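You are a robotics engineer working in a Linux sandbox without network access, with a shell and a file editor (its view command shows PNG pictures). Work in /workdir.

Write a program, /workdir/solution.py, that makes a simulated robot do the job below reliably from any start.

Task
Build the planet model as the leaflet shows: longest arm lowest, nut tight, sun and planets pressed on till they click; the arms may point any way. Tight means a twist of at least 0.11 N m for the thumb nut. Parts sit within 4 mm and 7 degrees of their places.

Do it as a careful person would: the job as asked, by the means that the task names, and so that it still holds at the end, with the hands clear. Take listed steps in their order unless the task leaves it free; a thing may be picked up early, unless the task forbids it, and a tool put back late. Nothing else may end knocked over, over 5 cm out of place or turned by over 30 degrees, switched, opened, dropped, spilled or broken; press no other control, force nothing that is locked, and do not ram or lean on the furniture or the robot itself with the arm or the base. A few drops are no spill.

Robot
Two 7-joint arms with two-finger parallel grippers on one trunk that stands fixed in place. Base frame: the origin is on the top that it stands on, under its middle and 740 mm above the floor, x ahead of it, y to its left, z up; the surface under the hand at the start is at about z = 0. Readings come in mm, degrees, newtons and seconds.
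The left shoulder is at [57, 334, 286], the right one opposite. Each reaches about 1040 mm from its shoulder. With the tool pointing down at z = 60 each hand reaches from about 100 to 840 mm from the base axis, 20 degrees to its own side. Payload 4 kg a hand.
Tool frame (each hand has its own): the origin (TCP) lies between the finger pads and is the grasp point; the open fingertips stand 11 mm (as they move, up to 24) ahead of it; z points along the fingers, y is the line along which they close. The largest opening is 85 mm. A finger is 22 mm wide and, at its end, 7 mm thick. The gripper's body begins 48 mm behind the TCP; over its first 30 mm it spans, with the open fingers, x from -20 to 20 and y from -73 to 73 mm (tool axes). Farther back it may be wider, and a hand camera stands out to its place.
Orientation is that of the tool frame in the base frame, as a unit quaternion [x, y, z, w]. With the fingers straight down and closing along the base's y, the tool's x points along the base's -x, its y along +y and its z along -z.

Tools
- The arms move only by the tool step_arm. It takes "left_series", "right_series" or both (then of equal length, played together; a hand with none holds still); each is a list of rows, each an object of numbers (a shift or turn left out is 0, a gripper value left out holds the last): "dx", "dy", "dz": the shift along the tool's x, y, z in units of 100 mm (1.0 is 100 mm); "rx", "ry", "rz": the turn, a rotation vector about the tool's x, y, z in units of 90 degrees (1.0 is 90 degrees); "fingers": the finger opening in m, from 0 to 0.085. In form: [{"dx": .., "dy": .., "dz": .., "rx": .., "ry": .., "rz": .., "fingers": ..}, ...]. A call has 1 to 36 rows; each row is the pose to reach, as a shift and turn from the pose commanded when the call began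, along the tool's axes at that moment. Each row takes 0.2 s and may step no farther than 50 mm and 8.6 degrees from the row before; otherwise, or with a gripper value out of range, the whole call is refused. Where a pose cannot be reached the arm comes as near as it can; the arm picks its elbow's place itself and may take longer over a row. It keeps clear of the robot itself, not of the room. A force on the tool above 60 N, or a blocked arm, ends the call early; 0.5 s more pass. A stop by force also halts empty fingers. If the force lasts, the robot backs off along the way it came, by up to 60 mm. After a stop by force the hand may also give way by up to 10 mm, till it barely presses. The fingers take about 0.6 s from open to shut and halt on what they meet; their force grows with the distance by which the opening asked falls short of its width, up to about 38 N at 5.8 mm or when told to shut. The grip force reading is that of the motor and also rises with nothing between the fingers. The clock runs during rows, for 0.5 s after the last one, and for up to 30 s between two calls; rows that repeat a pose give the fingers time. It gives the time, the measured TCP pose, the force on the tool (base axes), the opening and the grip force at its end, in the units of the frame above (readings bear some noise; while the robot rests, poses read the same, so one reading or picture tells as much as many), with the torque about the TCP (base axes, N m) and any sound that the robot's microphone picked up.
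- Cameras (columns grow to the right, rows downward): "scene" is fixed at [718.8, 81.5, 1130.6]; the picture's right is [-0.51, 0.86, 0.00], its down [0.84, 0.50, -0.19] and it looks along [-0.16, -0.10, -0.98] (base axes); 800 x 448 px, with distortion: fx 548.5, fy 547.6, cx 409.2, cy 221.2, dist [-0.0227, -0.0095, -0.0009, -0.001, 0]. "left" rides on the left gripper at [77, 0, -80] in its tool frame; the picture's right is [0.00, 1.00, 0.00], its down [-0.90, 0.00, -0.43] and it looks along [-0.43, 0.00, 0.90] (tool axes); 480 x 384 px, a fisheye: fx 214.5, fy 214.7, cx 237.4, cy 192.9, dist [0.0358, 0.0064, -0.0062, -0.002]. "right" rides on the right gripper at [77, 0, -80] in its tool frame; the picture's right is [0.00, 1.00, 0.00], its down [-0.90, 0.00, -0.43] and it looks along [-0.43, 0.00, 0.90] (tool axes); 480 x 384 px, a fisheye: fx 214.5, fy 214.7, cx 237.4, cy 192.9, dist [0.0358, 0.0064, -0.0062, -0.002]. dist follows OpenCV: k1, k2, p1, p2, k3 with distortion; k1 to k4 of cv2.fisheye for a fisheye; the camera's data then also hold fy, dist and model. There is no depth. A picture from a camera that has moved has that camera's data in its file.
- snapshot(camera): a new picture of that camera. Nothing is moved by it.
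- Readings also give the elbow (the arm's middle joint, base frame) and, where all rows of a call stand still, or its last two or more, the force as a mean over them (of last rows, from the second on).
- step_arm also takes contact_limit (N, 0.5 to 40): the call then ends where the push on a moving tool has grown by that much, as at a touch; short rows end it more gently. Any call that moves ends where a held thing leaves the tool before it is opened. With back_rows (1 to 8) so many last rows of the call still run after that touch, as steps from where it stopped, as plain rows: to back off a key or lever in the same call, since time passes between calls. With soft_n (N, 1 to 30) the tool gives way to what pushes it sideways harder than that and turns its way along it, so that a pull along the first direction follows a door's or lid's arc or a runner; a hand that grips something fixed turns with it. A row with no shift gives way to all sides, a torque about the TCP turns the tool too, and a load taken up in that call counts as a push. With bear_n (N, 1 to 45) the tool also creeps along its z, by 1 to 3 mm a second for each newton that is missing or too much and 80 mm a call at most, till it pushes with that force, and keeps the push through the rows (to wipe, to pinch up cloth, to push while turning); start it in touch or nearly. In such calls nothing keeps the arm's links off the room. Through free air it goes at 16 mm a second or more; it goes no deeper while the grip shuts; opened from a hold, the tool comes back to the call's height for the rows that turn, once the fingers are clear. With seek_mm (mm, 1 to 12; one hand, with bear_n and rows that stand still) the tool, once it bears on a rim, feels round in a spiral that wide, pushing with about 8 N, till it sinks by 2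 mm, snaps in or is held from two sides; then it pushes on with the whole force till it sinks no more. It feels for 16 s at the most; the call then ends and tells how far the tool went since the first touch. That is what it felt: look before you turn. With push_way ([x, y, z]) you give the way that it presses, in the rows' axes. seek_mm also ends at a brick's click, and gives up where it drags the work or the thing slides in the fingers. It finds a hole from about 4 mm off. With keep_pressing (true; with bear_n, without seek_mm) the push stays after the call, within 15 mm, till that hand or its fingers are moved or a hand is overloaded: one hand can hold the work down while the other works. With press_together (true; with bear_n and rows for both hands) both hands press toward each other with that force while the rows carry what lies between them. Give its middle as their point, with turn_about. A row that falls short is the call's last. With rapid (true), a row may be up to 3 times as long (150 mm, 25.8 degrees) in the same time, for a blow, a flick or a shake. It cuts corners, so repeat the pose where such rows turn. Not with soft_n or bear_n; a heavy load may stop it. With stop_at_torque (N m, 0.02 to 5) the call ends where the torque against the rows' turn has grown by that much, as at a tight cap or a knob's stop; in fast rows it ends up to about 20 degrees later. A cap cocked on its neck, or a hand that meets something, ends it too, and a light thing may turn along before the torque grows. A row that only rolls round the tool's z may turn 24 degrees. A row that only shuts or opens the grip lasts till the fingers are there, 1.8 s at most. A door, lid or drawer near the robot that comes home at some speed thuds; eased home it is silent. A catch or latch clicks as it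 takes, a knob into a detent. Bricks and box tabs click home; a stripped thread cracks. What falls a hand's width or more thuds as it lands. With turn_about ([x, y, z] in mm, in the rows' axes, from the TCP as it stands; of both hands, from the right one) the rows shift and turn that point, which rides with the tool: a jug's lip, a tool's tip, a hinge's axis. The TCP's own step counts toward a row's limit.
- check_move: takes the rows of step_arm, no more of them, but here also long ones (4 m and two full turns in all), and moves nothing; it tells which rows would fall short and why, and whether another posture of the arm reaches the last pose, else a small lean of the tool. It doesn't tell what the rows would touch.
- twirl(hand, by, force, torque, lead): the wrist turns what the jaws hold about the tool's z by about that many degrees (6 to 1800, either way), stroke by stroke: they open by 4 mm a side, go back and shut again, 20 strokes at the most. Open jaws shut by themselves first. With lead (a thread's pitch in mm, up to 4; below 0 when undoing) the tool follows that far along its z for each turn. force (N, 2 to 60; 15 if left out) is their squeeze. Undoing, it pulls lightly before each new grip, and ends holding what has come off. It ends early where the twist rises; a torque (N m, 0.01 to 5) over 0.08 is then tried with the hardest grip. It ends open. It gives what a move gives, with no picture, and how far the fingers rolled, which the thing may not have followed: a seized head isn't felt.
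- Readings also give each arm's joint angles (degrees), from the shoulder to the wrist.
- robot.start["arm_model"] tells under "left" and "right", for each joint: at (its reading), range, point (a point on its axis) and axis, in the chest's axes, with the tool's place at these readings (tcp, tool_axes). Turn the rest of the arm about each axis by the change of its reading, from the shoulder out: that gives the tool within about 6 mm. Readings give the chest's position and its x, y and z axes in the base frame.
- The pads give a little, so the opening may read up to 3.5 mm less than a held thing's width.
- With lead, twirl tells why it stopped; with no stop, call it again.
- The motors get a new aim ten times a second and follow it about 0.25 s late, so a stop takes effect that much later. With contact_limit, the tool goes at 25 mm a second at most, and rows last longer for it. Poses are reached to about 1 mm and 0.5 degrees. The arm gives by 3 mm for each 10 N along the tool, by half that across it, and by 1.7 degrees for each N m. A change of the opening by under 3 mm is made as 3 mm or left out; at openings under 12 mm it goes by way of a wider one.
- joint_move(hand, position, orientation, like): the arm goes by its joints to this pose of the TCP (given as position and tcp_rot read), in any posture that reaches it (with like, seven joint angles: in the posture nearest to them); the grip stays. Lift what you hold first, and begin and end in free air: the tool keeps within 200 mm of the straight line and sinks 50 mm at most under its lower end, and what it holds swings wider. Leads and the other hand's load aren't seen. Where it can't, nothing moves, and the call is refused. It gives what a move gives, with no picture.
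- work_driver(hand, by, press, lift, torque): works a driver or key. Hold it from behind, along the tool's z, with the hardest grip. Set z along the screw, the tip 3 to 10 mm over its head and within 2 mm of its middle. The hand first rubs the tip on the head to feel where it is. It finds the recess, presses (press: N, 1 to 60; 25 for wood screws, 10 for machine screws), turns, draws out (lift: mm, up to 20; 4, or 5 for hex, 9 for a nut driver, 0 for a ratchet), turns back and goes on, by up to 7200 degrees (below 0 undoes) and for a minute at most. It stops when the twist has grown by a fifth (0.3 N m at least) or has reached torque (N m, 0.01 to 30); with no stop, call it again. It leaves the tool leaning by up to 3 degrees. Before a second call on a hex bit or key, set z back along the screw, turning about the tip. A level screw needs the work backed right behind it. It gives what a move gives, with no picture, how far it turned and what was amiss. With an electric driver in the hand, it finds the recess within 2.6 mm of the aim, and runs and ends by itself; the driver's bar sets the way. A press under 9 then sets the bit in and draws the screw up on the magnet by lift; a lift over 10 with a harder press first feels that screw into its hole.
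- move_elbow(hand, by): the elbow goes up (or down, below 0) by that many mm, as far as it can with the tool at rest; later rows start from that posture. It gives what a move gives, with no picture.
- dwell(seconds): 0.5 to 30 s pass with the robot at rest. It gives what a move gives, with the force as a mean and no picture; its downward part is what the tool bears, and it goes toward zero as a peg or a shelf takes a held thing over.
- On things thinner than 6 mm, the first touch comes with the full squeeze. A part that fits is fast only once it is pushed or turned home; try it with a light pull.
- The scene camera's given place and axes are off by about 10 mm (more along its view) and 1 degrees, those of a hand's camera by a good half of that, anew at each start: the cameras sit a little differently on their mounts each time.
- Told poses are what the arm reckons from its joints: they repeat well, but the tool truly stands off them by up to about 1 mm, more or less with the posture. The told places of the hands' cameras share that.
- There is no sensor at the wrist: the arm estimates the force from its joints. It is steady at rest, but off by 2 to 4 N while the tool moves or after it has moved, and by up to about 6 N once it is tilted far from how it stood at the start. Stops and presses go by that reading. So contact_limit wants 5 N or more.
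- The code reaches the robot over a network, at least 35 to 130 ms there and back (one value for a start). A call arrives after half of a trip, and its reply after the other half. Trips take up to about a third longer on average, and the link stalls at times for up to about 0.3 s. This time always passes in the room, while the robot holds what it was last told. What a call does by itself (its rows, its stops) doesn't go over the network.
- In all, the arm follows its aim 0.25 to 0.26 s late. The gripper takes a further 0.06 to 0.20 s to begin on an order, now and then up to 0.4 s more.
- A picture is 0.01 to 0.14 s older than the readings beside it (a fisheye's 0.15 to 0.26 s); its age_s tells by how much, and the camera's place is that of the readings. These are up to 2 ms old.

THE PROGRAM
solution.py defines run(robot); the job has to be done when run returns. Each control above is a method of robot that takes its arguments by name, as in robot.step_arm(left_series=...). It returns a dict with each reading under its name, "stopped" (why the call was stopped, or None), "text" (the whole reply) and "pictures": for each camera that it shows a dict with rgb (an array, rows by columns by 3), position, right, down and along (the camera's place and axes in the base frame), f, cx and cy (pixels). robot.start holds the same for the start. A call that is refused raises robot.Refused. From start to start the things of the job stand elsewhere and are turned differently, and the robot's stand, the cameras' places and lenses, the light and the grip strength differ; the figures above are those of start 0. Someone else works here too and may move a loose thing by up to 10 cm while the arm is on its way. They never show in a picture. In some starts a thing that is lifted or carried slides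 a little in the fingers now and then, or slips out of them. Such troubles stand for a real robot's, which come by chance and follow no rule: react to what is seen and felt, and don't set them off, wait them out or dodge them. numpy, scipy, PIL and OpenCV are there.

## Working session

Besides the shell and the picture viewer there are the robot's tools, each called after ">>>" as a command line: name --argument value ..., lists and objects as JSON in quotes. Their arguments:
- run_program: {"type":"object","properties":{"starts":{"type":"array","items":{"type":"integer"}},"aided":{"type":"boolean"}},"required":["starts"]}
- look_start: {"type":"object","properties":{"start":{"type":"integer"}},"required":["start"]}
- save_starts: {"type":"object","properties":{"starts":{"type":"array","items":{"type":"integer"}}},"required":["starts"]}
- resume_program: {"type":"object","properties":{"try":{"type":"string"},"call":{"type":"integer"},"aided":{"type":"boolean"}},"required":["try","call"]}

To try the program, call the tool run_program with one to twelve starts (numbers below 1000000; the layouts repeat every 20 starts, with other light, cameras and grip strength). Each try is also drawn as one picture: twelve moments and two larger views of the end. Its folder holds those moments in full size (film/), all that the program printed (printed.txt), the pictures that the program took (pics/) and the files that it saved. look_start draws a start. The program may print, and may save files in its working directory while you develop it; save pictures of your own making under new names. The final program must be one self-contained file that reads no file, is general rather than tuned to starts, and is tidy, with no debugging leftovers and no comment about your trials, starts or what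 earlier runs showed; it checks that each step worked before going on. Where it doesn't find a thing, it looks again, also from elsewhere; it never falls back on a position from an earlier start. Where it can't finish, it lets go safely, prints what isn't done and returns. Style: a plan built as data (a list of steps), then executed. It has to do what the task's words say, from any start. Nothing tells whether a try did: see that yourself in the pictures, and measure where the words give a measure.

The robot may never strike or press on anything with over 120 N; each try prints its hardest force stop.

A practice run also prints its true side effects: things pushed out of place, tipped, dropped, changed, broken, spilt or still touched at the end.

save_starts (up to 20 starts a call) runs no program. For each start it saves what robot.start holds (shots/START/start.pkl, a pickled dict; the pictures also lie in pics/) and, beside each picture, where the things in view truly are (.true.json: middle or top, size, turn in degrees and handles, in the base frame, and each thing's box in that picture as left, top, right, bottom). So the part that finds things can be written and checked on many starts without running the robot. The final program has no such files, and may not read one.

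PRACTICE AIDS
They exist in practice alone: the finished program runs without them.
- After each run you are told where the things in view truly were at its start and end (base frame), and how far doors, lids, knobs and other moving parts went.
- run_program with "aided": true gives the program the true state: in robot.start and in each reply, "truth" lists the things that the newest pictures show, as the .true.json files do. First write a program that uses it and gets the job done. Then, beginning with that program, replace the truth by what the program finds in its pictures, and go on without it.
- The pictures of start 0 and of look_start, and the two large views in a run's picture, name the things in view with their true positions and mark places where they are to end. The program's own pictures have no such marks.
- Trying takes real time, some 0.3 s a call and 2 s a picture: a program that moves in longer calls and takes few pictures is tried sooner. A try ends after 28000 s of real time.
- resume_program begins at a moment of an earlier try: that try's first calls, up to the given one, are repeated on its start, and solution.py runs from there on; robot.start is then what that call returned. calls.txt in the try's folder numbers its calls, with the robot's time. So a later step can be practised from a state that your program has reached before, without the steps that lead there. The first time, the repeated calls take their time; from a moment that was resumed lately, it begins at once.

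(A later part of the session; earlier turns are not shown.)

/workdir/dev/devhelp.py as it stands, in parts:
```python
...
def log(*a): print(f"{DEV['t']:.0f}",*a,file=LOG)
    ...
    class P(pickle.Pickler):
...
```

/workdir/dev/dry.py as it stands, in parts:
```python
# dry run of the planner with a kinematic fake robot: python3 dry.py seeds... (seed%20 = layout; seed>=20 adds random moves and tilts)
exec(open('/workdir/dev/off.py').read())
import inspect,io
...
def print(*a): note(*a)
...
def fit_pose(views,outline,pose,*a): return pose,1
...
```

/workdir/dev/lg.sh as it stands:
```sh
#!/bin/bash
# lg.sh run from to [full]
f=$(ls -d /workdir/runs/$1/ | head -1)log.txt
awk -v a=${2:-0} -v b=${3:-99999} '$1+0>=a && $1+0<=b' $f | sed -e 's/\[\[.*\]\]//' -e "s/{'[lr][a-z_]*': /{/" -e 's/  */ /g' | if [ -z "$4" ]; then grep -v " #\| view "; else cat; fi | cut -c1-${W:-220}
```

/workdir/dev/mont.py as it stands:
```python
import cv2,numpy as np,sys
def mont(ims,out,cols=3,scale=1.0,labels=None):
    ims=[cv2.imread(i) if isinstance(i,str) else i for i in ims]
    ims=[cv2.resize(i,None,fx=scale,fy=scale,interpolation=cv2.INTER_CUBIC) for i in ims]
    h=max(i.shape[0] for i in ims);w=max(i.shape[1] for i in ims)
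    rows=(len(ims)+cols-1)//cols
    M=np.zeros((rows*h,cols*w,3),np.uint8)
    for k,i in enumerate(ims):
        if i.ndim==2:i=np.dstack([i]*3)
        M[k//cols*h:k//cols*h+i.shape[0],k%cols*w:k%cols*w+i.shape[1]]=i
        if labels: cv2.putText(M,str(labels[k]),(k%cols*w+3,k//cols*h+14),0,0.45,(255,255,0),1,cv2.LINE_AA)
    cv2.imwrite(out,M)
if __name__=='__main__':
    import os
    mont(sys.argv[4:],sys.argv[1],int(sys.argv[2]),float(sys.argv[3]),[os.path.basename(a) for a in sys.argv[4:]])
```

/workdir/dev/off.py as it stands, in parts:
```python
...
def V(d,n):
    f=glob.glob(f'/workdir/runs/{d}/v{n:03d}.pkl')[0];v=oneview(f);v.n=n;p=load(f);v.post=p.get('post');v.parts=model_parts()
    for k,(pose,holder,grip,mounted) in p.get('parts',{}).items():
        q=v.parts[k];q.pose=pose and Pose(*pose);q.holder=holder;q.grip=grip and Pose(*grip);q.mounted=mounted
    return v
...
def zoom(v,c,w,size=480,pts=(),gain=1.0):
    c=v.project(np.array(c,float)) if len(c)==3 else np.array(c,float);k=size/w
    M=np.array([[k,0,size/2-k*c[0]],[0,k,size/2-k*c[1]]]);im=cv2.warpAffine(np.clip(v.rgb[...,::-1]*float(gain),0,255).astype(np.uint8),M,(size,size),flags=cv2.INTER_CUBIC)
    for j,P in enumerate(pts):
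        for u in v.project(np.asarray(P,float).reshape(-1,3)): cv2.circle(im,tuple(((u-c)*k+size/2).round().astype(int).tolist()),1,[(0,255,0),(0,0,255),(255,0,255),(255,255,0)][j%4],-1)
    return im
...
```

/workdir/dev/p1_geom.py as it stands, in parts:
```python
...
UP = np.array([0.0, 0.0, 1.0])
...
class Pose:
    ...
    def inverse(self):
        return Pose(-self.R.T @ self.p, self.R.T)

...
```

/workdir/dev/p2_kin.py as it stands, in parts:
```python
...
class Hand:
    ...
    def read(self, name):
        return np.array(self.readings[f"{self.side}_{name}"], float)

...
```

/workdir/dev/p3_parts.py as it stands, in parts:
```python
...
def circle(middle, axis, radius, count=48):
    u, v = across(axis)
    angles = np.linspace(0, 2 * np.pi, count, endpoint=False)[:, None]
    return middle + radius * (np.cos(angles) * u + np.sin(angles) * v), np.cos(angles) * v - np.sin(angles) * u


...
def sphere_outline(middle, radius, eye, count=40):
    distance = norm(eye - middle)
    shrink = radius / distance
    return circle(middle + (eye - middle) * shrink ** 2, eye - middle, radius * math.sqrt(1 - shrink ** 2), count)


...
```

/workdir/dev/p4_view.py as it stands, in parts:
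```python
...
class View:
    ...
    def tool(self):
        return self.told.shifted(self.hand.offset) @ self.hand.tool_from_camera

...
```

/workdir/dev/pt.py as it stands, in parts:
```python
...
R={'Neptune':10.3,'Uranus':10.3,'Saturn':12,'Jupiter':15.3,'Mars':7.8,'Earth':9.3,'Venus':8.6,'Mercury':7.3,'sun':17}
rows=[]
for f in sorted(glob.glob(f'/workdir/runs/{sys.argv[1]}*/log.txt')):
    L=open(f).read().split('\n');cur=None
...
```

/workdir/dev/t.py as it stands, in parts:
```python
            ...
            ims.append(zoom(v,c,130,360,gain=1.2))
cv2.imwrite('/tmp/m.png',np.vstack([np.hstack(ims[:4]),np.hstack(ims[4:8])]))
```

```bash
cd /workdir/dev; W=260 ./lg.sh 035_start125 1836 1952 f | grep -v "elbow\|move_" | cut -c1-230; cat > /tmp/n2.py <<'EOF'
exec(open('/workdir/dev/off.py').read())
ims=[]
for n,p,w in ((175,[391.6,211.4,14],120),(176,None,160),(177,[240,200],300),(180,None,160),(181,[548.4,197.7,121],200),(182,[548.4,197.7,121],120),(184,[548.4,197.7,121],120),(187,[548.4,197.7,121],120)):
    v=V('035_start125',n);s=v.parts['Saturn']
    if p is None: p=(v.tool@s.grip).p
    im=zoom(v,p,w,360,gain=1.3,pts=[circle(np.array(p,float),UP,19.8,24)[0]] if len(p)==3 else []);cv2.putText(im,f'v{n}',(3,14),0,0.5,(0,255,0));ims.append(im)
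cv2.imwrite('/tmp/m.png',np.vstack([np.hstack(ims[i:i+4]) for i in range(0,len(ims),4)]))
EOF
python3 /tmp/n2.py && echo ok
```

```text
1836 #1216 l step_ {1} p=[391.3 211.8 73.05] F=[-0.5 0.4 -1.1] gap=36.8 [] [ 20 28 1 123 -1 29 26] dr2 wall307
1836 = pick Saturn -> None <[ 0.2 -0. 13. ] tilt180@0 x@-45>36.8 (1.0s)
1836 > inspect_socket Saturn
1840 #1217 l step_ {13} p=[367.3 91.1 196.25] F=[-0.4 1.4 0.2] gap=36.8 [] [-14 35 -24 110 -40 62 78] dr70 wall282
1843 #1219 l step_ {6} p=[477.3 72.7 308.55] F=[-1.9 4. -0.4] gap=36.8 [] [-22 41 -24 106 -69 75 116] dr76 wall253
1844 view 176
1844 = fit_in_hand Saturn v176 -> 0.55 <[-1.6 -0. 17.4] tilt180@-172 x@-45> (0.0s)
1847 #1222 r step_ {5} p=[ 375.3 -390.2 371.73] F=[-0.1 -1.1 -0.8] gap=85.2 [] [ 9 11 43 88 -20 100 33] dr49 wall266
1849 #1224 r step_ {3} p=[ 386.5 -328.4 343.13] F=[ 0.5 1.7 -2. ] gap=85.2 [] [ 5 17 38 92 -30 101 50] dr59 wall292
1851 #1226 r step_ {3} p=[ 394.6 -269.3 324.83] F=[-1.5 -1. -2.4] gap=85.2 [] [ 2 22 31 96 -39 102 65] dr62 wall315
1854 #1228 r step_ {6} p=[ 407.9 -167.1 306.13] F=[ 1.8 -0.7 -1.2] gap=85.2 [] [-14 31 0 103 -52 94 87] dr1 wall297
1857 #1229 r step_ {11} p=[450.1 -49.4 249.33] F=[-2.1 -2.4 -1.9] gap=85.2 [] [-14 51 -13 117 -82 81 141] dr53 wall264
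1858 #1230 r step_ {3} p=[450.3 60.2 249.63] F=[ 0.8 -3.5 -2.1] gap=85.2 [] [ -2 52 -19 115 -96 73 144] dr77 wall270
1860 view 177
1861 #1233 r step_ {3} p=[450.2 -50. 249.63] F=[ 0.3 -3.1 -1.9] gap=85.2 [] [-14 51 -14 117 -82 81 141] dr55 wall263
1861 = find_socket Saturn [v177] -> [-0.03 -1. -0.04] (0.0s)
1861 = inspect_socket Saturn -> None <[-1.6 -0. 17.4] tilt180@-172 x@-45> (0.8s)
1861 = best_goal Saturn -> <[548.4 196.4 121.7] tilt0@0 x@-80> (0.0s)
1861 > aim_ball Saturn
1865 #1235 r step_ {10} p=[ 411.3 -154. 303.83] F=[ 0.1 -3.1 -2.2] gap=85.2 [] [ -9 32 7 105 -57 96 94] dr19 wall291
1867 #1236 r step_ {6} p=[ 396.8 -251.2 320.83] F=[1. 1.9 0.7] gap=85.2 [] [ -7 22 18 97 -40 99 66] dr35 wall295
1868 #1237 r step_ {4} p=[ 387.9 -328.2 343.43] F=[ 0.2 0.8 -1.3] gap=85.2 [] [ -5 15 24 92 -28 99 46] dr34 wall268
1870 #1238 r step_ {4} p=[ 370.2 -410.9 381.63] F=[ 0.5 1.6 -1.2] gap=85.2 [] [ -3 8 28 87 -15 98 25] dr25 wall238
1871 #1239 r step_ {4} p=[ 337.7 -489.4 440.23] F=[ 1.3 0.4 -1.7] gap=85.2 [] [-1 0 30 82 0 98 1] dr3 wall199
1874 #1241 l step_ {5} p=[421.4 114.5 202.45] F=[-0.6 2. -0.8] gap=36.8 [] [ -7 36 -9 102 -43 72 116] dr26 wall277
1876 #1242 l step_ {6} p=[480.3 227.9 151.15] F=[-0.1 -0.5 -1.1] gap=36.8 [] [ 5 32 -2 96 -11 61 116] dr4 wall294
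1877 #1243 l step_ {2} p=[525.8 259.1 161.25] F=[-2.1 1.7 -0.3] gap=36.8 [] [ 10 30 2 94 -1 55 118] dr6 wall299
1878 view 178
1880 #1246 l step_ {3} p=[615.8 196.3 160.45] F=[-1.2 0.7 -0.6] gap=36.8 [] [ 14 42 2 71 -1 66 112] dr4 wall247
1881 view 179
1882 #1249 l step_ {2} p=[547.4 195.2 161.65] F=[ 0. 0.5 -0.8] gap=36.8 [] [ 17 34 2 87 -2 59 111] dr6 wall284
1883 view 180
1883 = fit_in_hand Saturn v180 -> 0.80 <[-1.5 -0. 17.7] tilt180@-172 x@-45> (0.0s)
1883 = measure_post [v178 v179 v180] -> 0.93 [466.12 71.35 0. ] (0.1s)
1883 quality 0.84 <[548.4 197.7 116.1] tilt0@53 x@57>
1883 = measure_pin Saturn [v178 v179 v180] -> [548.4 197.68 116.05] (0.1s)
1883 = aim_ball Saturn <[548.4 196.4 121.7] tilt0@0 x@-80> -> [548.4 197.68 116.05] (0.5s)
1884 #1252 l step_ {1} p=[548.1 196.9 146.75] F=[-0.3 -0.2 -0.2] gap=36.8 [] [ 16 35 2 88 -2 57 111] dr6 wall279
1885 #1253 l step_ {2} p=[547.8 196.8 147.85] F=[-0.4 0.2 -0.8] gap=36.8 [] [ 16 35 2 88 -1 57 111] dr5 wall280
1886 #1254 l step_ {2} p=[547. 196.4 147.25] F=[ 0. 1. -0.1] gap=36.8 [] [ 16 35 2 88 -1 57 111] dr6 wall280
1887 #1255 l step_ {2} p=[547.2 196.5 147.75] F=[-0.3 0.4 0.1] gap=36.8 [] [ 16 35 2 88 -1 57 111] dr5 wall280
1890 #1256 l step_ {13, 'contact': 6} p=[548.8 197.4 138.95] F=[-0.2 3.4 1.8] gap=36.8 ['stopped in row 10 (left hand): the force on the tool changed by as much as was asked; the commanded '] [ 16 36 2 89 -1 55 111] dr6 wall277
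1891 #1257 l step_ {4, 'bear_n': 9, 'push_wa': 3, 'soft_n': 3} p=[549.3 197.4 137.25] F=[-0.2 3.7 7.1] gap=36.8 [] [ 16 36 2 89 -1 55 111] dr5 wall276
1892 #1258 l step_ {4, 'bear_n': 13.0, 'push_wa': 3, 'soft_n': 3} p=[550.3 197.3 135.95] F=[ 0. 3.9 12.2] gap=36.8 [] [ 17 36 2 89 -1 54 111] dr5 wall276
1894 #1259 l step_ {4, 'bear_n': 17.0, 'push_wa': 3, 'soft_n': 3} p=[551.6 196.8 134.85] F=[-0.4 3.6 16.6] gap=36.8 [] [ 16 36 2 89 -1 54 110] dr6 wall275
1895 #1260 l step_ {4, 'bear_n': 21.0, 'push_wa': 3, 'soft_n': 3} p=[552.2 196.9 134.05] F=[ 0. 3.3 20.3] gap=36.8 [] [ 16 36 2 89 -1 54 111] dr5 wall275
1897 #1261 l step_ {4, 'bear_n': 21.53846153846153, 'push_wa': 3, 'soft_n': 3} p=[552.4 196.8 133.65] F=[ 0.4 3.7 20.6] gap=36.8 [] [ 16 36 2 89 -1 54 110] dr6 wall275
1898 #1262 l step_ {2} p=[551. 196.9 134.75] F=[ 0.1 2.9 13.1] gap=36.8 [] [ 16 36 2 89 -1 54 111] dr5 wall275
1899 #1263 l step_ {2} p=[550.2 197. 136.25] F=[0.1 2.5 8.4] gap=36.8 [] [ 16 36 2 89 -1 55 111] dr4 wall276
1900 #1264 l step_ {2} p=[549.6 196.9 136.95] F=[0.8 3.2 5.7] gap=36.8 [] [ 16 36 2 89 -1 55 110] dr5 wall276
1901 #1265 l step_ {2} p=[549. 197.2 137.55] F=[0.6 3.3 4.4] gap=36.8 [] [ 16 36 2 89 -1 55 110] dr5 wall276
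1902 #1266 l step_ {2} p=[548.9 197. 138.05] F=[0.3 2.8 3. ] gap=36.8 [] [ 16 36 2 89 -1 55 110] dr4 wall276
1903 #1267 l step_ {2, 'contact': 20} p=[548.1 197.2 139.55] F=[-0.1 2.5 1.3] gap=36.8 [] [ 16 36 1 88 -1 56 111] dr3 wall276
1904 #1268 l step_ {4} p=[548. 196.3 138.85] F=[-1. 1.8 -0.5] gap=40.8 [] [ 16 36 1 88 -1 56 111] dr3 wall276
1905 #1269 l step_ {1} p=[548. 196.3 138.85] F=[-0.9 1.7 -0.5] gap=46.8 [] [ 16 36 1 88 -1 56 111] dr3 wall276
1906 #1270 l step_ {1} p=[547.6 197.2 184.35] F=[-0.5 0.9 -1.6] gap=46.8 [] [ 16 33 1 85 -1 62 111] dr3 wall290
1906 > confirm Saturn
1907 view 181
1907 = shows_at Saturn [v181] <[548.9 198.4 121.8] tilt0@0 x@0> -> False (0.0s)
1909 #1273 l step_ {8} p=[536.5 235.9 208.95] F=[ 0.2 1.3 -0.6] gap=85.2 [] [21 29 16 87 -9 65 63] dr37 wall303
1912 #1275 l step_ {6} p=[523.5 263.6 226.05] F=[0.1 0.7 0.9] gap=85.2 [] [ 25 27 26 89 -13 67 26] dr58 wall311
1913 #1276 l step_ {1} p=[522.2 267.5 228.45] F=[0.4 0. 0.2] gap=85.2 [] [ 27 27 30 90 -14 68 21] dr64 wall310
1914 view 182
1914 = shows_at Saturn [v182] <[548.9 198.4 121.8] tilt0@0 x@0> -> True (0.0s)
1914 = confirm Saturn left -> None (0.1s)
1914 > press_home Saturn
1914 = choose_hold Saturn -> [right <[461.6 64.5 154.6] tilt160@57 x@-123>] (0.0s)
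1918 #1280 l step_ {9} p=[335.9 489.2 440.35] F=[-0.7 0.7 -0.4] gap=85.2 [] [ 0 0 30 82 0 98 0] dr1 wall357
1920 #1281 r step_ {8} p=[ 510.7 -328.3 383.83] F=[ 1.5 2. -1.6] gap=85.2 [] [ 16 19 24 70 -8 92 -60] dr38 wall321
1923 #1283 r step_ {6} p=[ 556.8 -121.1 317.93] F=[ 0.7 -1.8 -1.6] gap=85.2 [] [ 35 33 25 61 -14 88 -108] dr51 wall287
1926 #1285 r step_ {6} p=[490.6 107.5 232.03] F=[1.4 0.2 0.2] gap=85.2 [] [ 50 46 12 50 -9 84 -164] dr26 wall226
1927 view 183
1927 = measure_post [v183] -> 0.89 [465.95 70.48 0. ] (0.0s)
1930 #1288 r step_ {3} p=[457.8 58.5 173.63] F=[ 0.8 -1.5 -1.3] gap=24.0 [] [ 55 29 21 99 -30 37 -140] dr53 wall301
1932 #1289 r step_ {6, 'contact': 7} p=[461.4 63.2 155.33] F=[ 1. 0.6 -0.6] gap=24.0 [] [ 55 32 21 99 -30 35 -139] dr54 wall293
1933 #1290 r step_ {1} p=[461.3 63.3 155.03] F=[ 0.7 0.5 -0.7] gap=24.0 [] [ 55 32 21 99 -30 35 -139] dr54 wall292
1934 #1291 r step_ {1} p=[461.6 63. 154.93] F=[ 2.3 -1.5 0. ] gap=7.2 [] [ 55 32 21 99 -30 35 -139] dr54 wall292
1938 #1292 l step_ {12} p=[546.9 198.1 177.95] F=[-1. 0.6 0.5] gap=0.0 [] [23 33 12 86 -8 62 6] dr31 wall288
1940 #1293 l step_ {1} p=[548.8 196.8 160.95] F=[ 0.4 -0.4 0.7] gap=0.0 [] [22 34 12 87 -8 59 6] dr30 wall282
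1941 #1294 l step_ {2} p=[548.5 196.7 161.15] F=[ 0.1 0.8 -0.1] gap=0.0 [] [22 34 12 87 -8 59 6] dr30 wall282
1942 #1295 l step_ {2} p=[548.9 196.6 160.85] F=[0. 1.9 0.2] gap=0.0 [] [22 34 12 87 -8 59 6] dr30 wall282
1943 #1296 l step_ {2} p=[549.1 197.3 161.65] F=[-0.3 1.7 0.2] gap=0.0 [] [22 34 12 87 -8 59 7] dr31 wall282
1945 #1297 l step_ {11, 'contact': 6} p=[548.9 197.3 145.25] F=[-0.7 0.9 0.4] gap=0.0 [] [22 36 11 88 -8 57 7] dr31 wall277
1946 #1298 l step_ {1} p=[548.9 196.9 190.85] F=[-0.5 1.4 -0.1] gap=0.0 [] [22 33 12 84 -7 64 6] dr28 wall290
1950 #1299 l step_ {12} p=[338.5 489.9 440.35] F=[-0.3 0.8 -0.8] gap=0.0 [] [-2 1 28 81 0 98 0] dr4 wall357
1951 #1300 r step_ {1} p=[460.8 63.8 154.73] F=[-1.1 0.8 -0.9] gap=24.0 [] [ 56 32 21 99 -30 35 -140] dr54 wall292
1952 #1301 r step_ {1} p=[452.7 50.9 196.73] F=[-0.8 0. -0.8] gap=24.0 [] [ 58 27 24 99 -27 40 -142] dr55 wall310
1952 = press_home Saturn -> None (0.6s)
1952 > confirm Saturn
ok
```

View /tmp/m.png

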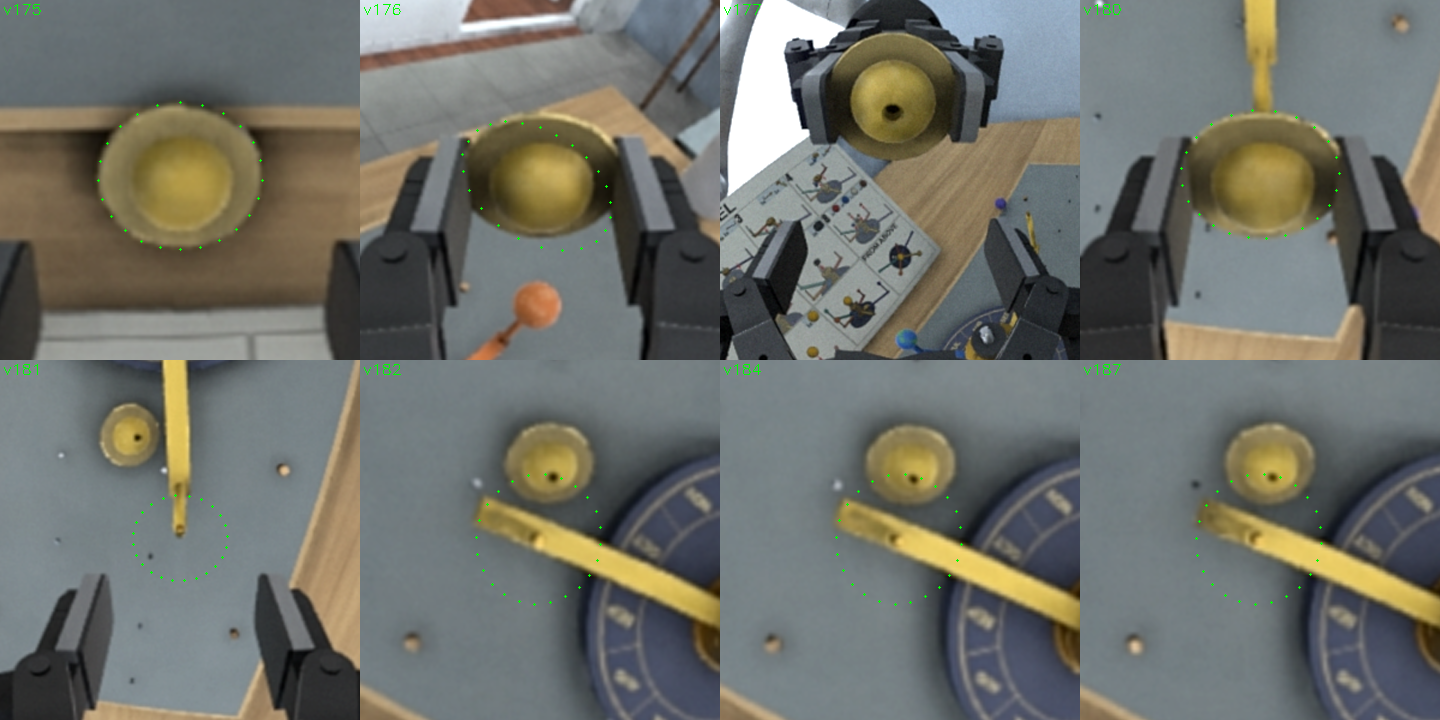

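```bash
cd /workdir/dev; cat pt.py; grep -H "= pick  Saturn ->\|fit_in_hand Saturn v" ../runs/03[35]_start*/log.txt | sed -e 's/.*runs\///' -e 's/\/log.txt//' -e 's/  */ /g' | cut -c1-110
```

```text
import re,sys,glob,numpy as np
R={'Neptune':10.3,'Uranus':10.3,'Saturn':12,'Jupiter':15.3,'Mars':7.8,'Earth':9.3,'Venus':8.6,'Mercury':7.3,'sun':17}
rows=[]
for f in sorted(glob.glob(f'/workdir/runs/{sys.argv[1]}*/log.txt')):
    L=open(f).read().split('\n');cur=None
    nums=lambda s:[float(x) for x in re.findall(r'-?\d+\.?\d*',s)]
    for i,l in enumerate(L):
        m=re.search(r'= fit_in_hand +(\w+) +v\d+ -> \S+ +<\[(.*?)\] tilt(\d+)',l)
        if m: grip=nums(m[2]);gt=int(m[3])
        m=re.search(r'= aim_ball +(\w+) .*-> \[(.*?)\]',l)
        if m and '-> [' in l:
            top=nums(m[2]);cur=[m[1],f.split('/')[-2][4:].replace('start','s'),'g%d'%gt];rows.append(cur);home=top[2]+R[m[1]]-.3-6+grip[2]*np.cos(np.radians(180-gt));p0=None;continue
        if cur and ('PRINT' in l or 'press_home' in l or 'confirm' in l): cur=None
        if cur and ("'contact': 6" in l or 'bear_n' in l):
            p=nums(re.search(r'p=\[(.*?)\]',l)[1]);F=nums(re.search(r'F=\[(.*?)\]',l)[1])
            t=re.search(r"\('%s', \[.*?\], (\d+)"%cur[0],L[i+1]) if 'truth' in L[i+1] else None
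            p0=p0 or p
            cur.append('%s%.0fN:%.1f%s%s'%('S' if 'seek' in l else '',F[2],p[2]-home,'/%s'%t[1] if t and int(t[1])>2 else '','!' if 'snap' in l else ''))
for r in sorted(rows,key=lambda r:list(R).index(r[0])): print(*r)
033_start102:1527 = pick Saturn -> None <[-1.8 -0. 16.1] tilt180@55 x@19>40.0 (1.0s)
033_start102:1538 = fit_in_hand Saturn v155 -> 0.67 <[-1.8 -0. 16.2] tilt180@55 x@19> (0.0s)
033_start102:1570 = fit_in_hand Saturn v159 -> 0.74 <[-1.4 -0. 16.2] tilt180@55 x@19> (0.0s)
033_start104:1494 = pick Saturn -> None <[-0.3 -0. 12.9] tilt180@64 x@-15>39.5 (1.2s)
033_start104:1504 = fit_in_hand Saturn v143 -> 0.73 <[-0.1 0. 13.5] tilt180@64 x@-15> (0.0s)
033_start104:1543 = fit_in_hand Saturn v147 -> 0.69 <[-0.1 0. 13.3] tilt180@64 x@-15> (0.0s)
033_start106:1471 = pick Saturn -> None <[ 0.3 -0. 13.6] tilt180@42 x@-60>39.6 (0.7s)
033_start106:1478 = fit_in_hand Saturn v152 -> 0.61 <[-0.8 -0. 13.3] tilt180@42 x@-60> (0.0s)
033_start106:1515 = fit_in_hand Saturn v156 -> 0.72 <[-0.4 0. 13.6] tilt180@42 x@-60> (0.0s)
033_start107:1348 = pick Saturn -> None <[-0.1 0. 13.4] tilt180@150 x@-60>39.7 (1.0s)
033_start107:1357 = fit_in_hand Saturn v144 -> 0.83 <[-0.5 0. 13.1] tilt180@150 x@-60> (0.0s)
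033_start107:1394 = fit_in_hand Saturn v148 -> 0.80 <[-0.1 -0. 13.4] tilt180@150 x@-60> (0.0s)
033_start110:1469 = pick Saturn -> None <[ 0.5 -0. 13.5] tilt180@-90 x@-0>36.8 (0.8s)
033_start110:1481 = fit_in_hand Saturn v158 -> 0.74 <[ 0.4 0. 13.7] tilt180@-90 x@-0> (0.0s)
033_start110:1519 = fit_in_hand Saturn v162 -> 0.65 <[ 0.8 -0. 13.8] tilt180@-90 x@-0> (0.0s)
033_start112:2867 = pick Saturn -> None <[-0.3 -0. 14. ] tilt170@1 x@90>39.6 (4.6s)
033_start112:2883 = fit_in_hand Saturn v356 -> 0.73 <[ 0. -0. 14.2] tilt170@1 x@90> (0.0s)
033_start112:2922 = fit_in_hand Saturn v360 -> 0.73 <[-0.6 0. 13.7] tilt170@1 x@90> (0.0s)
033_start113:1517 = pick Saturn -> None <[ 0.1 -0. 13.3] tilt180@-90 x@90>38.4 (1.0s)
033_start113:1533 = fit_in_hand Saturn v185 -> 0.63 <[ 0. 0. 13.5] tilt180@-90 x@90> (0.0s)
033_start113:1570 = fit_in_hand Saturn v189 -> 0.59 <[ 0.1 0. 13.4] tilt180@-90 x@90> (0.0s)
033_start115:1426 = pick Saturn -> None <[ 1. -0. 15.2] tilt148@180 x@34>37.1 (6.6s)
033_start115:1436 = fit_in_hand Saturn v163 -> 0.73 <[ 1. -0. 15.4] tilt148@180 x@34> (0.0s)
033_start115:1477 = fit_in_hand Saturn v167 -> 0.60 <[ 0.8 -0. 15. ] tilt148@180 x@34> (0.0s)
033_start117:1241 = pick Saturn -> None <[ 0.1 -0. 12.9] tilt180@12 x@-30>37.2 (0.8s)
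033_start117:1251 = fit_in_hand Saturn v139 -> 0.67 <[-0.3 0. 12.6] tilt180@12 x@-30> (0.0s)
033_start117:1286 = fit_in_hand Saturn v143 -> 0.73 <[-0. -0. 12.6] tilt180@12 x@-30> (0.0s)
033_start117:1377 = pick Saturn -> None <[-0.1 -0. 12.9] tilt180@60 x@120>39.2 (0.9s)
033_start117:1394 = fit_in_hand Saturn v149 -> 0.72 <[ 0. -0. 13.1] tilt180@60 x@120> (0.0s)
033_start117:1430 = fit_in_hand Saturn v153 -> 0.71 <[-0.2 -0. 12.9] tilt180@60 x@120> (0.0s)
033_start119:1304 = pick Saturn -> None <[-0.2 0. 13.4] tilt180@-90 x@-90>39.6 (1.4s)
033_start119:1322 = fit_in_hand Saturn v140 -> 0.58 <[-0.1 -0. 13.3] tilt180@-90 x@-90> (0.0s)
033_start119:1356 = fit_in_hand Saturn v144 -> 0.67 <[-0.1 -0. 13.3] tilt180@-90 x@-90> (0.0s)
035_start120:1412 = pick Saturn -> None <[-0. 0. 13.6] tilt180@-67 x@45>39.6 (0.8s)
035_start120:1424 = fit_in_hand Saturn v149 -> 0.74 <[-0.5 -0. 13.1] tilt180@-67 x@45> (0.0s)
035_start120:1456 = fit_in_hand Saturn v153 -> 0.75 <[-0.1 0. 13.2] tilt180@-67 x@45> (0.0s)
035_start121:2284 = pick Saturn -> None <[ 0.1 0. 13.2] tilt180@150 x@120>39.7 (0.9s)
035_start121:2300 = fit_in_hand Saturn v203 -> 0.81 <[-0.2 0. 13.1] tilt180@150 x@120> (0.0s)
035_start121:2336 = fit_in_hand Saturn v207 -> 0.76 <[ 0.3 -0. 13.5] tilt180@150 x@120> (0.0s)
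035_start123:1868 = pick Saturn -> None <[ 0. -0. 13.9] tilt180@119 x@30>38.8 (0.8s)
035_start123:1881 = fit_in_hand Saturn v173 -> 0.62 <[-0.2 -0. 13.7] tilt180@119 x@30> (0.0s)
035_start123:1921 = fit_in_hand Saturn v177 -> 0.63 <[ 0.1 -0. 13.9] tilt180@119 x@30> (0.0s)
035_start125:1836 = pick Saturn -> None <[ 0.2 -0. 13. ] tilt180@0 x@-45>36.8 (1.0s)
035_start125:1844 = fit_in_hand Saturn v176 -> 0.55 <[-1.6 -0. 17.4] tilt180@-172 x@-45> (0.0s)
035_start125:1883 = fit_in_hand Saturn v180 -> 0.80 <[-1.5 -0. 17.7] tilt180@-172 x@-45> (0.0s)
035_start128:2188 = pick Saturn -> None <[-0.1 -0. 13.5] tilt180@-98 x@-15>39.6 (0.8s)
035_start128:2198 = fit_in_hand Saturn v212 -> 0.68 <[-1.4 -0. 12.2] tilt180@-98 x@-15> (0.0s)
035_start128:2234 = fit_in_hand Saturn v216 -> 0.74 <[-1.4 -0. 12.2] tilt180@-98 x@-15> (0.0s)
035_start129:1909 = pick Saturn -> None <[ 0.1 0. 13.5] tilt180@157 x@-135>38.4 (0.9s)
035_start129:1916 = fit_in_hand Saturn v176 -> 0.83 <[ 0.1 0. 13.8] tilt180@157 x@-135> (0.0s)
035_start129:1965 = fit_in_hand Saturn v180 -> 0.80 <[ 0.1 0. 13.8] tilt180@157 x@-135> (0.0s)
035_start131:1657 = pick Saturn -> None <[ 0.7 -0. 13.6] tilt180@135 x@0>39.5 (0.9s)
035_start131:1675 = fit_in_hand Saturn v166 -> 0.68 <[ 0.5 0. 13.7] tilt180@135 x@0> (0.0s)
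035_start131:1714 = fit_in_hand Saturn v170 -> 0.73 <[ 1.1 0. 13.9] tilt180@135 x@0> (0.0s)
035_start134:2463 = pick Saturn -> None <[-0.1 -0. 13.6] tilt180@0 x@0>39.6 (0.8s)
035_start134:2473 = fit_in_hand Saturn v223 -> 0.63 <[-0.1 0. 14. ] tilt180@-179 x@0> (0.0s)
035_start134:2514 = fit_in_hand Saturn v227 -> 0.67 <[ 0.5 0. 14.5] tilt180@178 x@0> (0.0s)
035_start136:1654 = pick Saturn -> None <[ 0.4 -0. 13.1] tilt180@-97 x@-15>39.2 (1.0s)
035_start136:1664 = fit_in_hand Saturn v158 -> 0.73 <[ 0.4 0. 13.3] tilt180@-97 x@-15> (0.0s)
035_start136:1705 = fit_in_hand Saturn v162 -> 0.76 <[ 0.4 -0. 13.2] tilt180@-98 x@-15> (0.0s)
035_start138:1971 = pick Saturn -> None <[ 0.5 -0. 13.5] tilt180@166 x@-28>38.4 (1.3s)
035_start138:1988 = fit_in_hand Saturn v182 -> 0.68 <[ 0.1 -0. 13.2] tilt180@166 x@-28> (0.0s)
035_start138:2028 = fit_in_hand Saturn v186 -> 0.65 <[ 0.5 -0. 13.4] tilt180@166 x@-28> (0.0s)
```

```bash
cd /workdir/dev; (python3 pt.py 033; python3 pt.py 035) | grep "^Saturn\|^Uranus\|^Neptune" | sort -s -k1,1 | cut -c1-150; cat > /tmp/n3.py <<'EOF'
exec(open('/workdir/dev/off.py').read())
ims=[]
for d,n in (('035_start125',176),('035_start125',178),('035_start125',179),('035_start125',180),('035_start120',149),('035_start120',153),('035_start128',212),('035_start128',216)):
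    v=V(d,n);s=v.parts['Saturn'];P=v.tool@Pose([0,0,13.3],s.grip.R)
    im=zoom(v,P.p,130,360,gain=1.5,pts=[circle(P.p,P.R[:,2],19.8,24)[0],sphere_outline(P.p,12,v.eye,20)[0]]);cv2.putText(im,f'{d} v{n}',(3,14),0,0.5,(0,255,0));ims.append(im)
cv2.imwrite('/tmp/m.png',np.vstack([np.hstack(ims[i:i+4]) for i in range(0,len(ims),4)]))
EOF
python3 /tmp/n3.py && echo ok
```

```text
Neptune s102 g180 3N:-4.6 10N:-6.0 11N:-6.9
Neptune s104 g180 2N:-2.1 6N:-4.7 10N:-6.7
Neptune s106 g180 4N:-3.7 7N:-4.9 11N:-6.7 2N:-101.2
Neptune s106 g180 2N:-3.5 8N:-5.2 11N:-6.8 2N:-101.2
Neptune s106 g180 2N:-3.6 8N:-5.7 11N:-7.2
Neptune s107 g180 3N:-3.9 7N:-5.4 11N:-7.2!
Neptune s110 g180 3N:-3.8!
Neptune s112 g180 1N:2.6 7N:0.1 S4N:-4.0!
Neptune s113 g180 3N:-3.3 7N:-5.1 10N:-7.3!
Neptune s115 g180 4N:-2.6 7N:-4.8 10N:-6.8!
Neptune s117 g170 2N:-3.2 7N:-5.6 10N:-7.5!
Neptune s119 g180 3N:-2.7 7N:-5.1 10N:-7.7!
Neptune s120 g180 0N:5.4 9N:-0.5 S2N:-6.1 10N:-8.0
Neptune s121 g180 4N:-3.6 6N:-5.0 10N:-6.6
Neptune s123 g180 4N:-4.4 8N:-5.5 10N:-6.6
Neptune s128 g180 0N:-2.3 6N:-6.0!
Neptune s129 g180 3N:-3.3 9N:-5.0 11N:-6.1
Neptune s131 g180 1N:-3.9 7N:-6.1 10N:-8.2!
Neptune s134 g180 2N:0.0 6N:-3.8 10N:-6.2
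Neptune s136 g180 1N:-2.4 6N:-6.5!
Neptune s138 g180 3N:-3.4 7N:-5.1 10N:-7.4!
Saturn s102 g180 1N:0.6/3 6N:-3.9/3 11N:-5.2/4 15N:-6.6/4 20N:-8.5/4!
Saturn s104 g180 -0N:2.3 7N:-2.0 12N:-3.8 15N:-5.3 20N:-7.2!
Saturn s106 g180 3N:1.5 7N:-2.1 12N:-4.5 16N:-6.2!
Saturn s107 g180 3N:-0.8 8N:-2.0 12N:-3.5 15N:-4.9/3 20N:-6.0/3 21N:-6.5/3
Saturn s110 g180 2N:-1.5 8N:-2.7 12N:-4.1 16N:-5.8 21N:-7.5!
Saturn s112 g170 1N:2.6 6N:-2.0 11N:-3.9 16N:-5.7!
Saturn s113 g180 4N:0.3 6N:-2.6 12N:-4.0 16N:-5.5/3 20N:-7.0/3 21N:-7.9/3
Saturn s115 g148 1N:4.5/6 7N:2.0/6 S2N:-2.2/4 11N:-4.6/4 15N:-6.0/4 19N:-9.6/4 20N:-11.2/4!
Saturn s117 g180 4N:-0.2 8N:-1.5 S9N:-2.5 12N:-3.3 16N:-4.3 20N:-5.9/3 20N:-7.1/3 1N:-99.5/4
Saturn s117 g180 3N:0.1 7N:-1.9 S8N:-3.7/3 12N:-4.2/3 15N:-5.2/3 19N:-7.7/5 20N:-8.8/5
Saturn s119 g180 4N:-0.5 8N:-2.1 12N:-3.6 15N:-4.8 19N:-6.8!
Saturn s120 g180 2N:1.9 8N:-1.8 11N:-3.5 15N:-4.8 19N:-6.7!
Saturn s121 g180 4N:-1.6 9N:-3.0 12N:-3.8 16N:-5.7!
Saturn s123 g180 4N:3.3 9N:2.3 S7N:-2.0 11N:-4.5 16N:-5.7 20N:-6.5 20N:-7.6
Saturn s125 g180 2N:-0.5 7N:-2.2 12N:-3.5 17N:-4.6 20N:-5.4 21N:-5.8
Saturn s128 g180 2N:2.1 7N:-0.8 S5N:-2.8 13N:-4.3 16N:-5.2 19N:-8.1!
Saturn s129 g180 1N:2.4 8N:-2.4 10N:-4.7 15N:-6.8!
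Saturn s131 g180 2N:-1.4 8N:-3.2 12N:-4.3 16N:-5.2 21N:-6.8 20N:-7.2
Saturn s134 g180 2N:-1.2 10N:-3.1 11N:-4.6 15N:-6.3!
Saturn s136 g180 -0N:-1.3 9N:-4.0 12N:-5.2 16N:-6.5 20N:-8.7 21N:-9.3!
Saturn s138 g180 1N:-0.8 8N:-2.8 12N:-4.8!
Uranus s102 g180 3N:-3.7 7N:-5.3 12N:-6.9 13N:-8.4!
Uranus s104 g180 2N:-5.1!
Uranus s106 g180 3N:-2.7 8N:-5.0 12N:-7.3!
Uranus s107 g180 4N:-3.4 8N:-4.4 11N:-6.0 14N:-7.3!
Uranus s110 g180 3N:-4.2 7N:-5.5 12N:-7.7!
Uranus s112 g180 3N:-1.3 8N:-2.5 S4N:-2.9!
Uranus s113 g180 5N:-3.4 7N:-4.4 12N:-6.9!
Uranus s115 g180 2N:0.4 7N:-4.5 11N:-6.6!
Uranus s117 g180 3N:-3.0 7N:-5.0!
Uranus s119 g180 2N:-3.0 6N:-5.7!
Uranus s120 g180 1N:1.3 6N:-3.6 10N:-6.0!
Uranus s121 g180 3N:-2.9 8N:-4.7 11N:-6.3!
Uranus s123 g180 5N:-3.0 7N:-4.1 11N:-6.4!
Uranus s128 g180 -1N:-1.0 6N:-5.9 11N:-7.9!
Uranus s129 g180 5N:-3.9 7N:-5.5!
Uranus s131 g180 2N:-3.3 7N:-5.4 11N:-7.6!
Uranus s134 g180 2N:-2.8 7N:-5.9!
Uranus s136 g180 4N:-2.7 8N:-3.9 10N:-6.5!
Uranus s138 g180 3N:-4.5!
ok
```

View /tmp/m.png

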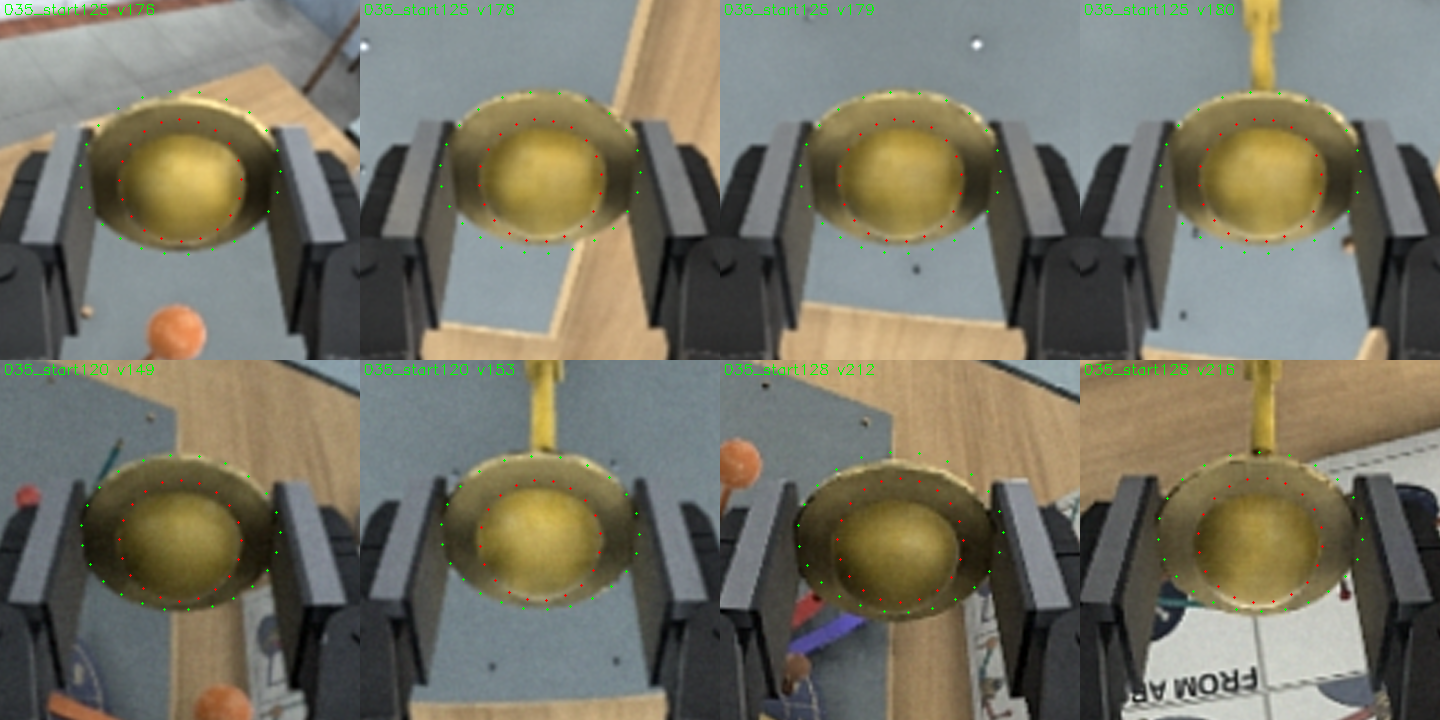

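```bash
cd /workdir/dev; cat > /tmp/n4.py <<'EOF'
exec(open('/workdir/dev/off.py').read())
import re
for f in sorted(glob.glob('/workdir/runs/03[35]_start*/log.txt')):
    name=f.split('/')[-2];L=open(f).read()
    for m in re.finditer(r'= pick  Saturn -> None <\[(.*?)\] tilt(\d+).*?>([\d.]+).*?fit_in_hand Saturn v(\d+).*?find_socket Saturn \[v(\d+)\] -> (\[.*?\]|None).*?fit_in_hand Saturn v(\d+)',L,re.S):
        taken=np.array(m[1].split(),float);v0=V(name,int(m[4]));s=v0.parts['Saturn'];R=s.grip.R
        sock=np.array(m[6][1:-1].split(),float)@v0.tool.R if m[6]!='None' else np.zeros(3)
        out=[]
        for n in (int(m[4]),int(m[7])):
            v=V(name,n);best=None
            for slid in (0,4):
                pose,q=fit_pose([v],s.outline,v.tool@Pose(taken+[0,0,slid],R),(1.5,.15,3,3,8,.01,1.5),(6,4,2.5,1.5),v.tool.R)
                if not best or q>best[1]: best=pose,q
            g=v.tool.inverse()@best[0];out.append('%s axis%s q%.2f'%((g.p-taken).round(1),np.degrees(-g.R[:2,2]).round(),best[1]))
        print(name[4:],m[3],'sock',np.degrees(sock[:2]).round(),*out)
EOF
python3 /tmp/n4.py
```

```text
start102 40.0 sock [ 3. -3.] [-0.2 -0.  -0.7] axis[ 1. -3.] q0.76 [ 1.5  0.  -0.9] axis[-1. -2.] q0.82
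start104 39.5 sock [1. 1.] [-0.5  0.  -0.3] axis[ 2. -0.] q0.79 [-0.2  0.   0.2] axis[1. 0.] q0.70
start106 39.6 sock [1. 1.] [-0.8 -0.  -1.3] axis[ 2. -1.] q0.67 [-0.4  0.   1. ] axis[-3. -0.] q0.81
start107 39.7 sock [2. 1.] [-1.3  0.1 -0.8] axis[ 2. -0.] q0.83 [-0.7  0.   1.2] axis[-4.  2.] q0.67
start110 36.8 sock [2. 2.] [-0.8  0.  -1.6] axis[3. 1.] q0.73 [-1.3 -0.   2. ] axis[-3.  1.] q0.69
start112 39.6 sock [-9. -1.] [-0.  -0.   1.3] axis[-12.   0.] q0.73 [-0.4 -0.   1.4] axis[-10.   2.] q0.65
start113 38.4 sock [2. 1.] [-0.6 -0.  -0.5] axis[ 1. -0.] q0.65 [-0.5 -0.   2.8] axis[-4.  0.] q0.68
start115 37.1 sock [30. -1.] [-1.4  0.   0.4] axis[31.  1.] q0.83 [ 0.8  0.  -0.4] axis[33. -0.] q0.83
start117 37.2 sock [1. 1.] [-0.2  0.  -1.6] axis[3. 1.] q0.67 [-0.6 -0.  -0.6] axis[2. 0.] q0.77
start117 39.2 sock [0. 1.] [ 0.4  0.1 -1.3] axis[1. 1.] q0.69 [-0.3  0.   0. ] axis[ 1. -0.] q0.72
start119 39.6 sock [ 2. -2.] [-0.3 -0.   1.5] axis[-3.  1.] q0.66 [ 0.5 -0.  -0.1] axis[-1.  1.] q0.69
start120 39.6 sock [1. 1.] [-1.2 -0.   0.2] axis[ 1. -1.] q0.74 [ 1.   0.  -0.8] axis[ 0. -0.] q0.73
start121 39.7 sock [3. 1.] [-1.3 -0.1 -1.4] axis[ 2. -2.] q0.73 [-0.5 -0.1  0.8] axis[-2. -1.] q0.81
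start123 38.8 sock [2. 0.] [-1.5 -0.   0.7] axis[ 1. -1.] q0.64 [-0.3 -0.   1.8] axis[-2. -2.] q0.67
start125 36.8 sock [7. 1.] [-0.4  0.  -1.2] axis[7. 1.] q0.83 [-0.2  0.   0.7] axis[6. 1.] q0.73
start128 39.6 sock [3. 1.] [-1.3 -0.1 -2.4] axis[ 2. -2.] q0.53 [-0.1 -0.  -1.5] axis[ 1. -2.] q0.69
start129 38.4 sock [2. 1.] [-1.  -0.1 -1.6] axis[ 2. -1.] q0.86 [-0.4 -0.  -0.6] axis[ 2. -1.] q0.83
start131 39.5 sock [ 1. -0.] [-0.2 -0.  -0.2] axis[ 2. -1.] q0.72 [ 0.9  0.  -0.4] axis[0. 0.] q0.73
start134 39.6 sock [2. 2.] [-1.6 -0.   0.3] axis[ 2. -0.] q0.65 [-1.1 -0.   2.9] axis[-3. -1.] q0.66
start136 39.2 sock [3. 1.] [-0.8 -0.  -1.6] axis[ 2. -1.] q0.75 [-0.3 -0.   1.8] axis[-3. -0.] q0.75
start138 38.4 sock [ 2. -0.] [-0.1 -0.  -0.3] axis[ 3. -1.] q0.73 [ 0.2  0.  -0.5] axis[1. 1.] q0.67
```

```bash
cd /workdir/dev; ./lg.sh 035_start134 890 1500 | grep -v "measure_post\|choose_grasp Mercury -> None" | cut -c1-190 | head -90
```

```text
904 > measure_arms 
915 = measure_arms -> None [-72, -164, 152, -132, -19, 95, -84, 172] (0.4s)
915 PRINT done: tighten the nut
915 STEP 11 press Mercury on after call 553
915 = is_on Mercury -> False (0.0s)
915 > pick Mercury
915 > locate Mercury
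915 = choose_grasp Mercury -> [60.60 left <[816.5 221.1 26.4] tilt160@45 x@45> 14.60] (1.8s)
929 search Mercury scores 0.62 0.52 0.47 q 0.43 0.28 0.28 0.34 0.34 0.58 <[814.7 219.2 9.2] tilt0@-60 x@0>
929 = find_socket Mercury [v99 v100] -> None (0.0s)
929 = locate Mercury -> [v99 v100] <[814.7 219.2 9.2] tilt0@0 x@0> (2.4s)
929 > make_room Mercury
929 > measure_arms 
942 = measure_arms -> None [-72, -164, 152, -132, -19, 95, -83, 171] (0.4s)
942 = make_room Mercury -> None (19.9s)
942 > pick Mercury
942 > locate Mercury
942 = choose_grasp Mercury -> [55.73 left <[810.8 220.2 31.8] tilt170@-15 x@-15> 14.60] (2.2s)
971 search Mercury scores 0.57 0.50 0.48 q 0.44 0.33 0.30 0.30 0.28 0.37 <[818. 218.8 8.1] tilt0@-3 x@-0>
971 = find_socket Mercury [v103 v104] -> None (0.0s)
971 = locate Mercury -> [v103 v104] <[818. 218.8 8.1] tilt0@0 x@0> (2.8s)
971 PRINT there is no room to take Mercury
982 = is_on Mercury -> False (0.0s)
982 > pick Mercury
982 > locate Mercury
982 = choose_grasp Mercury -> [55.52 left <[817. 218.8 31.2] tilt170@0 x@0> 14.60] (1.9s)
992 search Mercury scores 0.63 0.50 0.44 q 0.49 0.29 0.32 <[815.2 219.4 8.1] tilt0@-160 x@-0>
992 = find_socket Mercury [v105 v106] -> None (0.0s)
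992 = locate Mercury -> [v105 v106] <[815.2 219.4 8.1] tilt0@0 x@0> (2.4s)
992 > make_room Mercury
992 > measure_arms 
1007 = measure_arms -> None [-72, -164, 152, -132, -19, 95, -84, 173] (0.5s)
1007 = make_room Mercury -> None (20.9s)
1007 > pick Mercury
1007 > locate Mercury
1007 = choose_grasp Mercury -> [60.02 left <[814.2 219.7 31.3] tilt170@-15 x@-15> 14.60] (1.9s)
1037 search Mercury scores 0.58 0.52 0.49 q 0.40 0.30 0.32 0.29 0.30 0.35 <[814.3 219.7 7.9] tilt0@-67 x@-0>
1037 = find_socket Mercury [v109 v110] -> [-0.47 0.8 0.36] (0.0s)
1037 = locate Mercury -> [v109 v110] <[814.3 219.7 7.9] tilt111@-59 x@43> (2.4s)
1037 PRINT there is no room to take Mercury
1051 = is_on Mercury -> False (0.0s)
1051 > pick Mercury
1051 > locate Mercury
1051 = choose_grasp Mercury -> [204.30 left <[816. 218.7 31.5] tilt170@-30 x@150> 14.60] (2.4s)
1067 search Mercury scores 0.58 0.50 0.45 q 0.48 0.23 0.50 0.32 0.30 <[816. 220.2 7.2] tilt0@-65 x@0>
1067 = find_socket Mercury [v111 v112] -> None (0.0s)
1067 = locate Mercury -> [v111 v112] <[816. 220.2 7.2] tilt64@-59 x@16> (3.0s)
1067 > make_room Mercury
1067 > measure_arms 
1082 = measure_arms -> None [-72, -164, 152, -132, -19, 95, -83, 173] (0.5s)
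1082 = make_room Mercury -> None (20.3s)
1082 > pick Mercury
1082 > locate Mercury
1114 search Mercury scores 0.63 0.50 0.48 q 0.49 0.36 0.33 0.25 0.25 0.32 <[815.8 219.6 6.9] tilt0@-24 x@-0>
1114 = find_socket Mercury [v115 v116] -> None (0.0s)
1114 = locate Mercury -> [v115 v116] <[815.8 219.6 7. ] tilt63@-59 x@16> (3.2s)
1114 PRINT there is no room to take Mercury
1123 = is_on Mercury -> False (0.0s)
1123 > pick Mercury
1123 > locate Mercury
1136 search Mercury scores 0.57 0.51 0.50 q 0.37 0.37 0.36 0.29 0.35 0.20 <[817.2 216.7 8.5] tilt0@28 x@-0>
1136 = find_socket Mercury [v117 v118] -> None (0.0s)
1136 = locate Mercury -> [v117 v118] <[817.2 216.7 8.5] tilt63@-59 x@16> (3.4s)
1136 > make_room Mercury
1136 > measure_arms 
1149 = measure_arms -> None [-72, -164, 152, -132, -19, 95, -84, 174] (0.4s)
1149 = make_room Mercury -> None (18.5s)
1149 > pick Mercury
1149 > locate Mercury
1149 = choose_grasp Mercury -> [141.61 left <[816. 218.6 32.1] tilt160@-59 x@-59> 14.60] (1.9s)
1179 search Mercury scores 0.60 0.47 0.46 q 0.47 0.36 0.28 0.32 0.31 0.30 <[815.6 220.3 8.4] tilt0@-65 x@0>
1179 = find_socket Mercury [v121 v122] -> None (0.1s)
1179 = locate Mercury -> [v121 v122] <[815.6 220.3 8.4] tilt63@-59 x@16> (2.5s)
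1179 PRINT there is no room to take Mercury
1193 = is_on Mercury -> False (0.0s)
1193 > pick Mercury
1193 > locate Mercury
1193 = choose_grasp Mercury -> [141.65 left <[814.5 222.3 32.1] tilt160@-59 x@-59> 14.60] (1.9s)
1207 search Mercury scores 0.64 0.49 0.47 q 0.45 0.33 0.28 0.29 0.38 <[816.4 219.2 8.1] tilt0@107 x@0>
1207 = find_socket Mercury [v123 v124] -> None (0.0s)
1207 = locate Mercury -> [v123 v124] <[816.4 219.2 8.1] tilt63@-59 x@16> (2.5s)
1207 > make_room Mercury
1207 > measure_arms 
1220 = measure_arms -> None [-72, -164, 152, -132, -19, 95, -83, 173] (0.4s)
1220 = make_room Mercury -> None (20.2s)
1220 > pick Mercury
1220 > locate Mercury
1220 = choose_grasp Mercury -> [149.36 left <[815.5 219.7 31.2] tilt170@-30 x@-30> 14.60] (2.2s)
1249 search Mercury scores 0.59 0.50 0.47 q 0.41 0.27 0.34 0.34 0.33 0.40 <[814.6 219. 9.5] tilt0@61 x@-0>
1249 = find_socket Mercury [v127 v128] -> None (0.1s)
```

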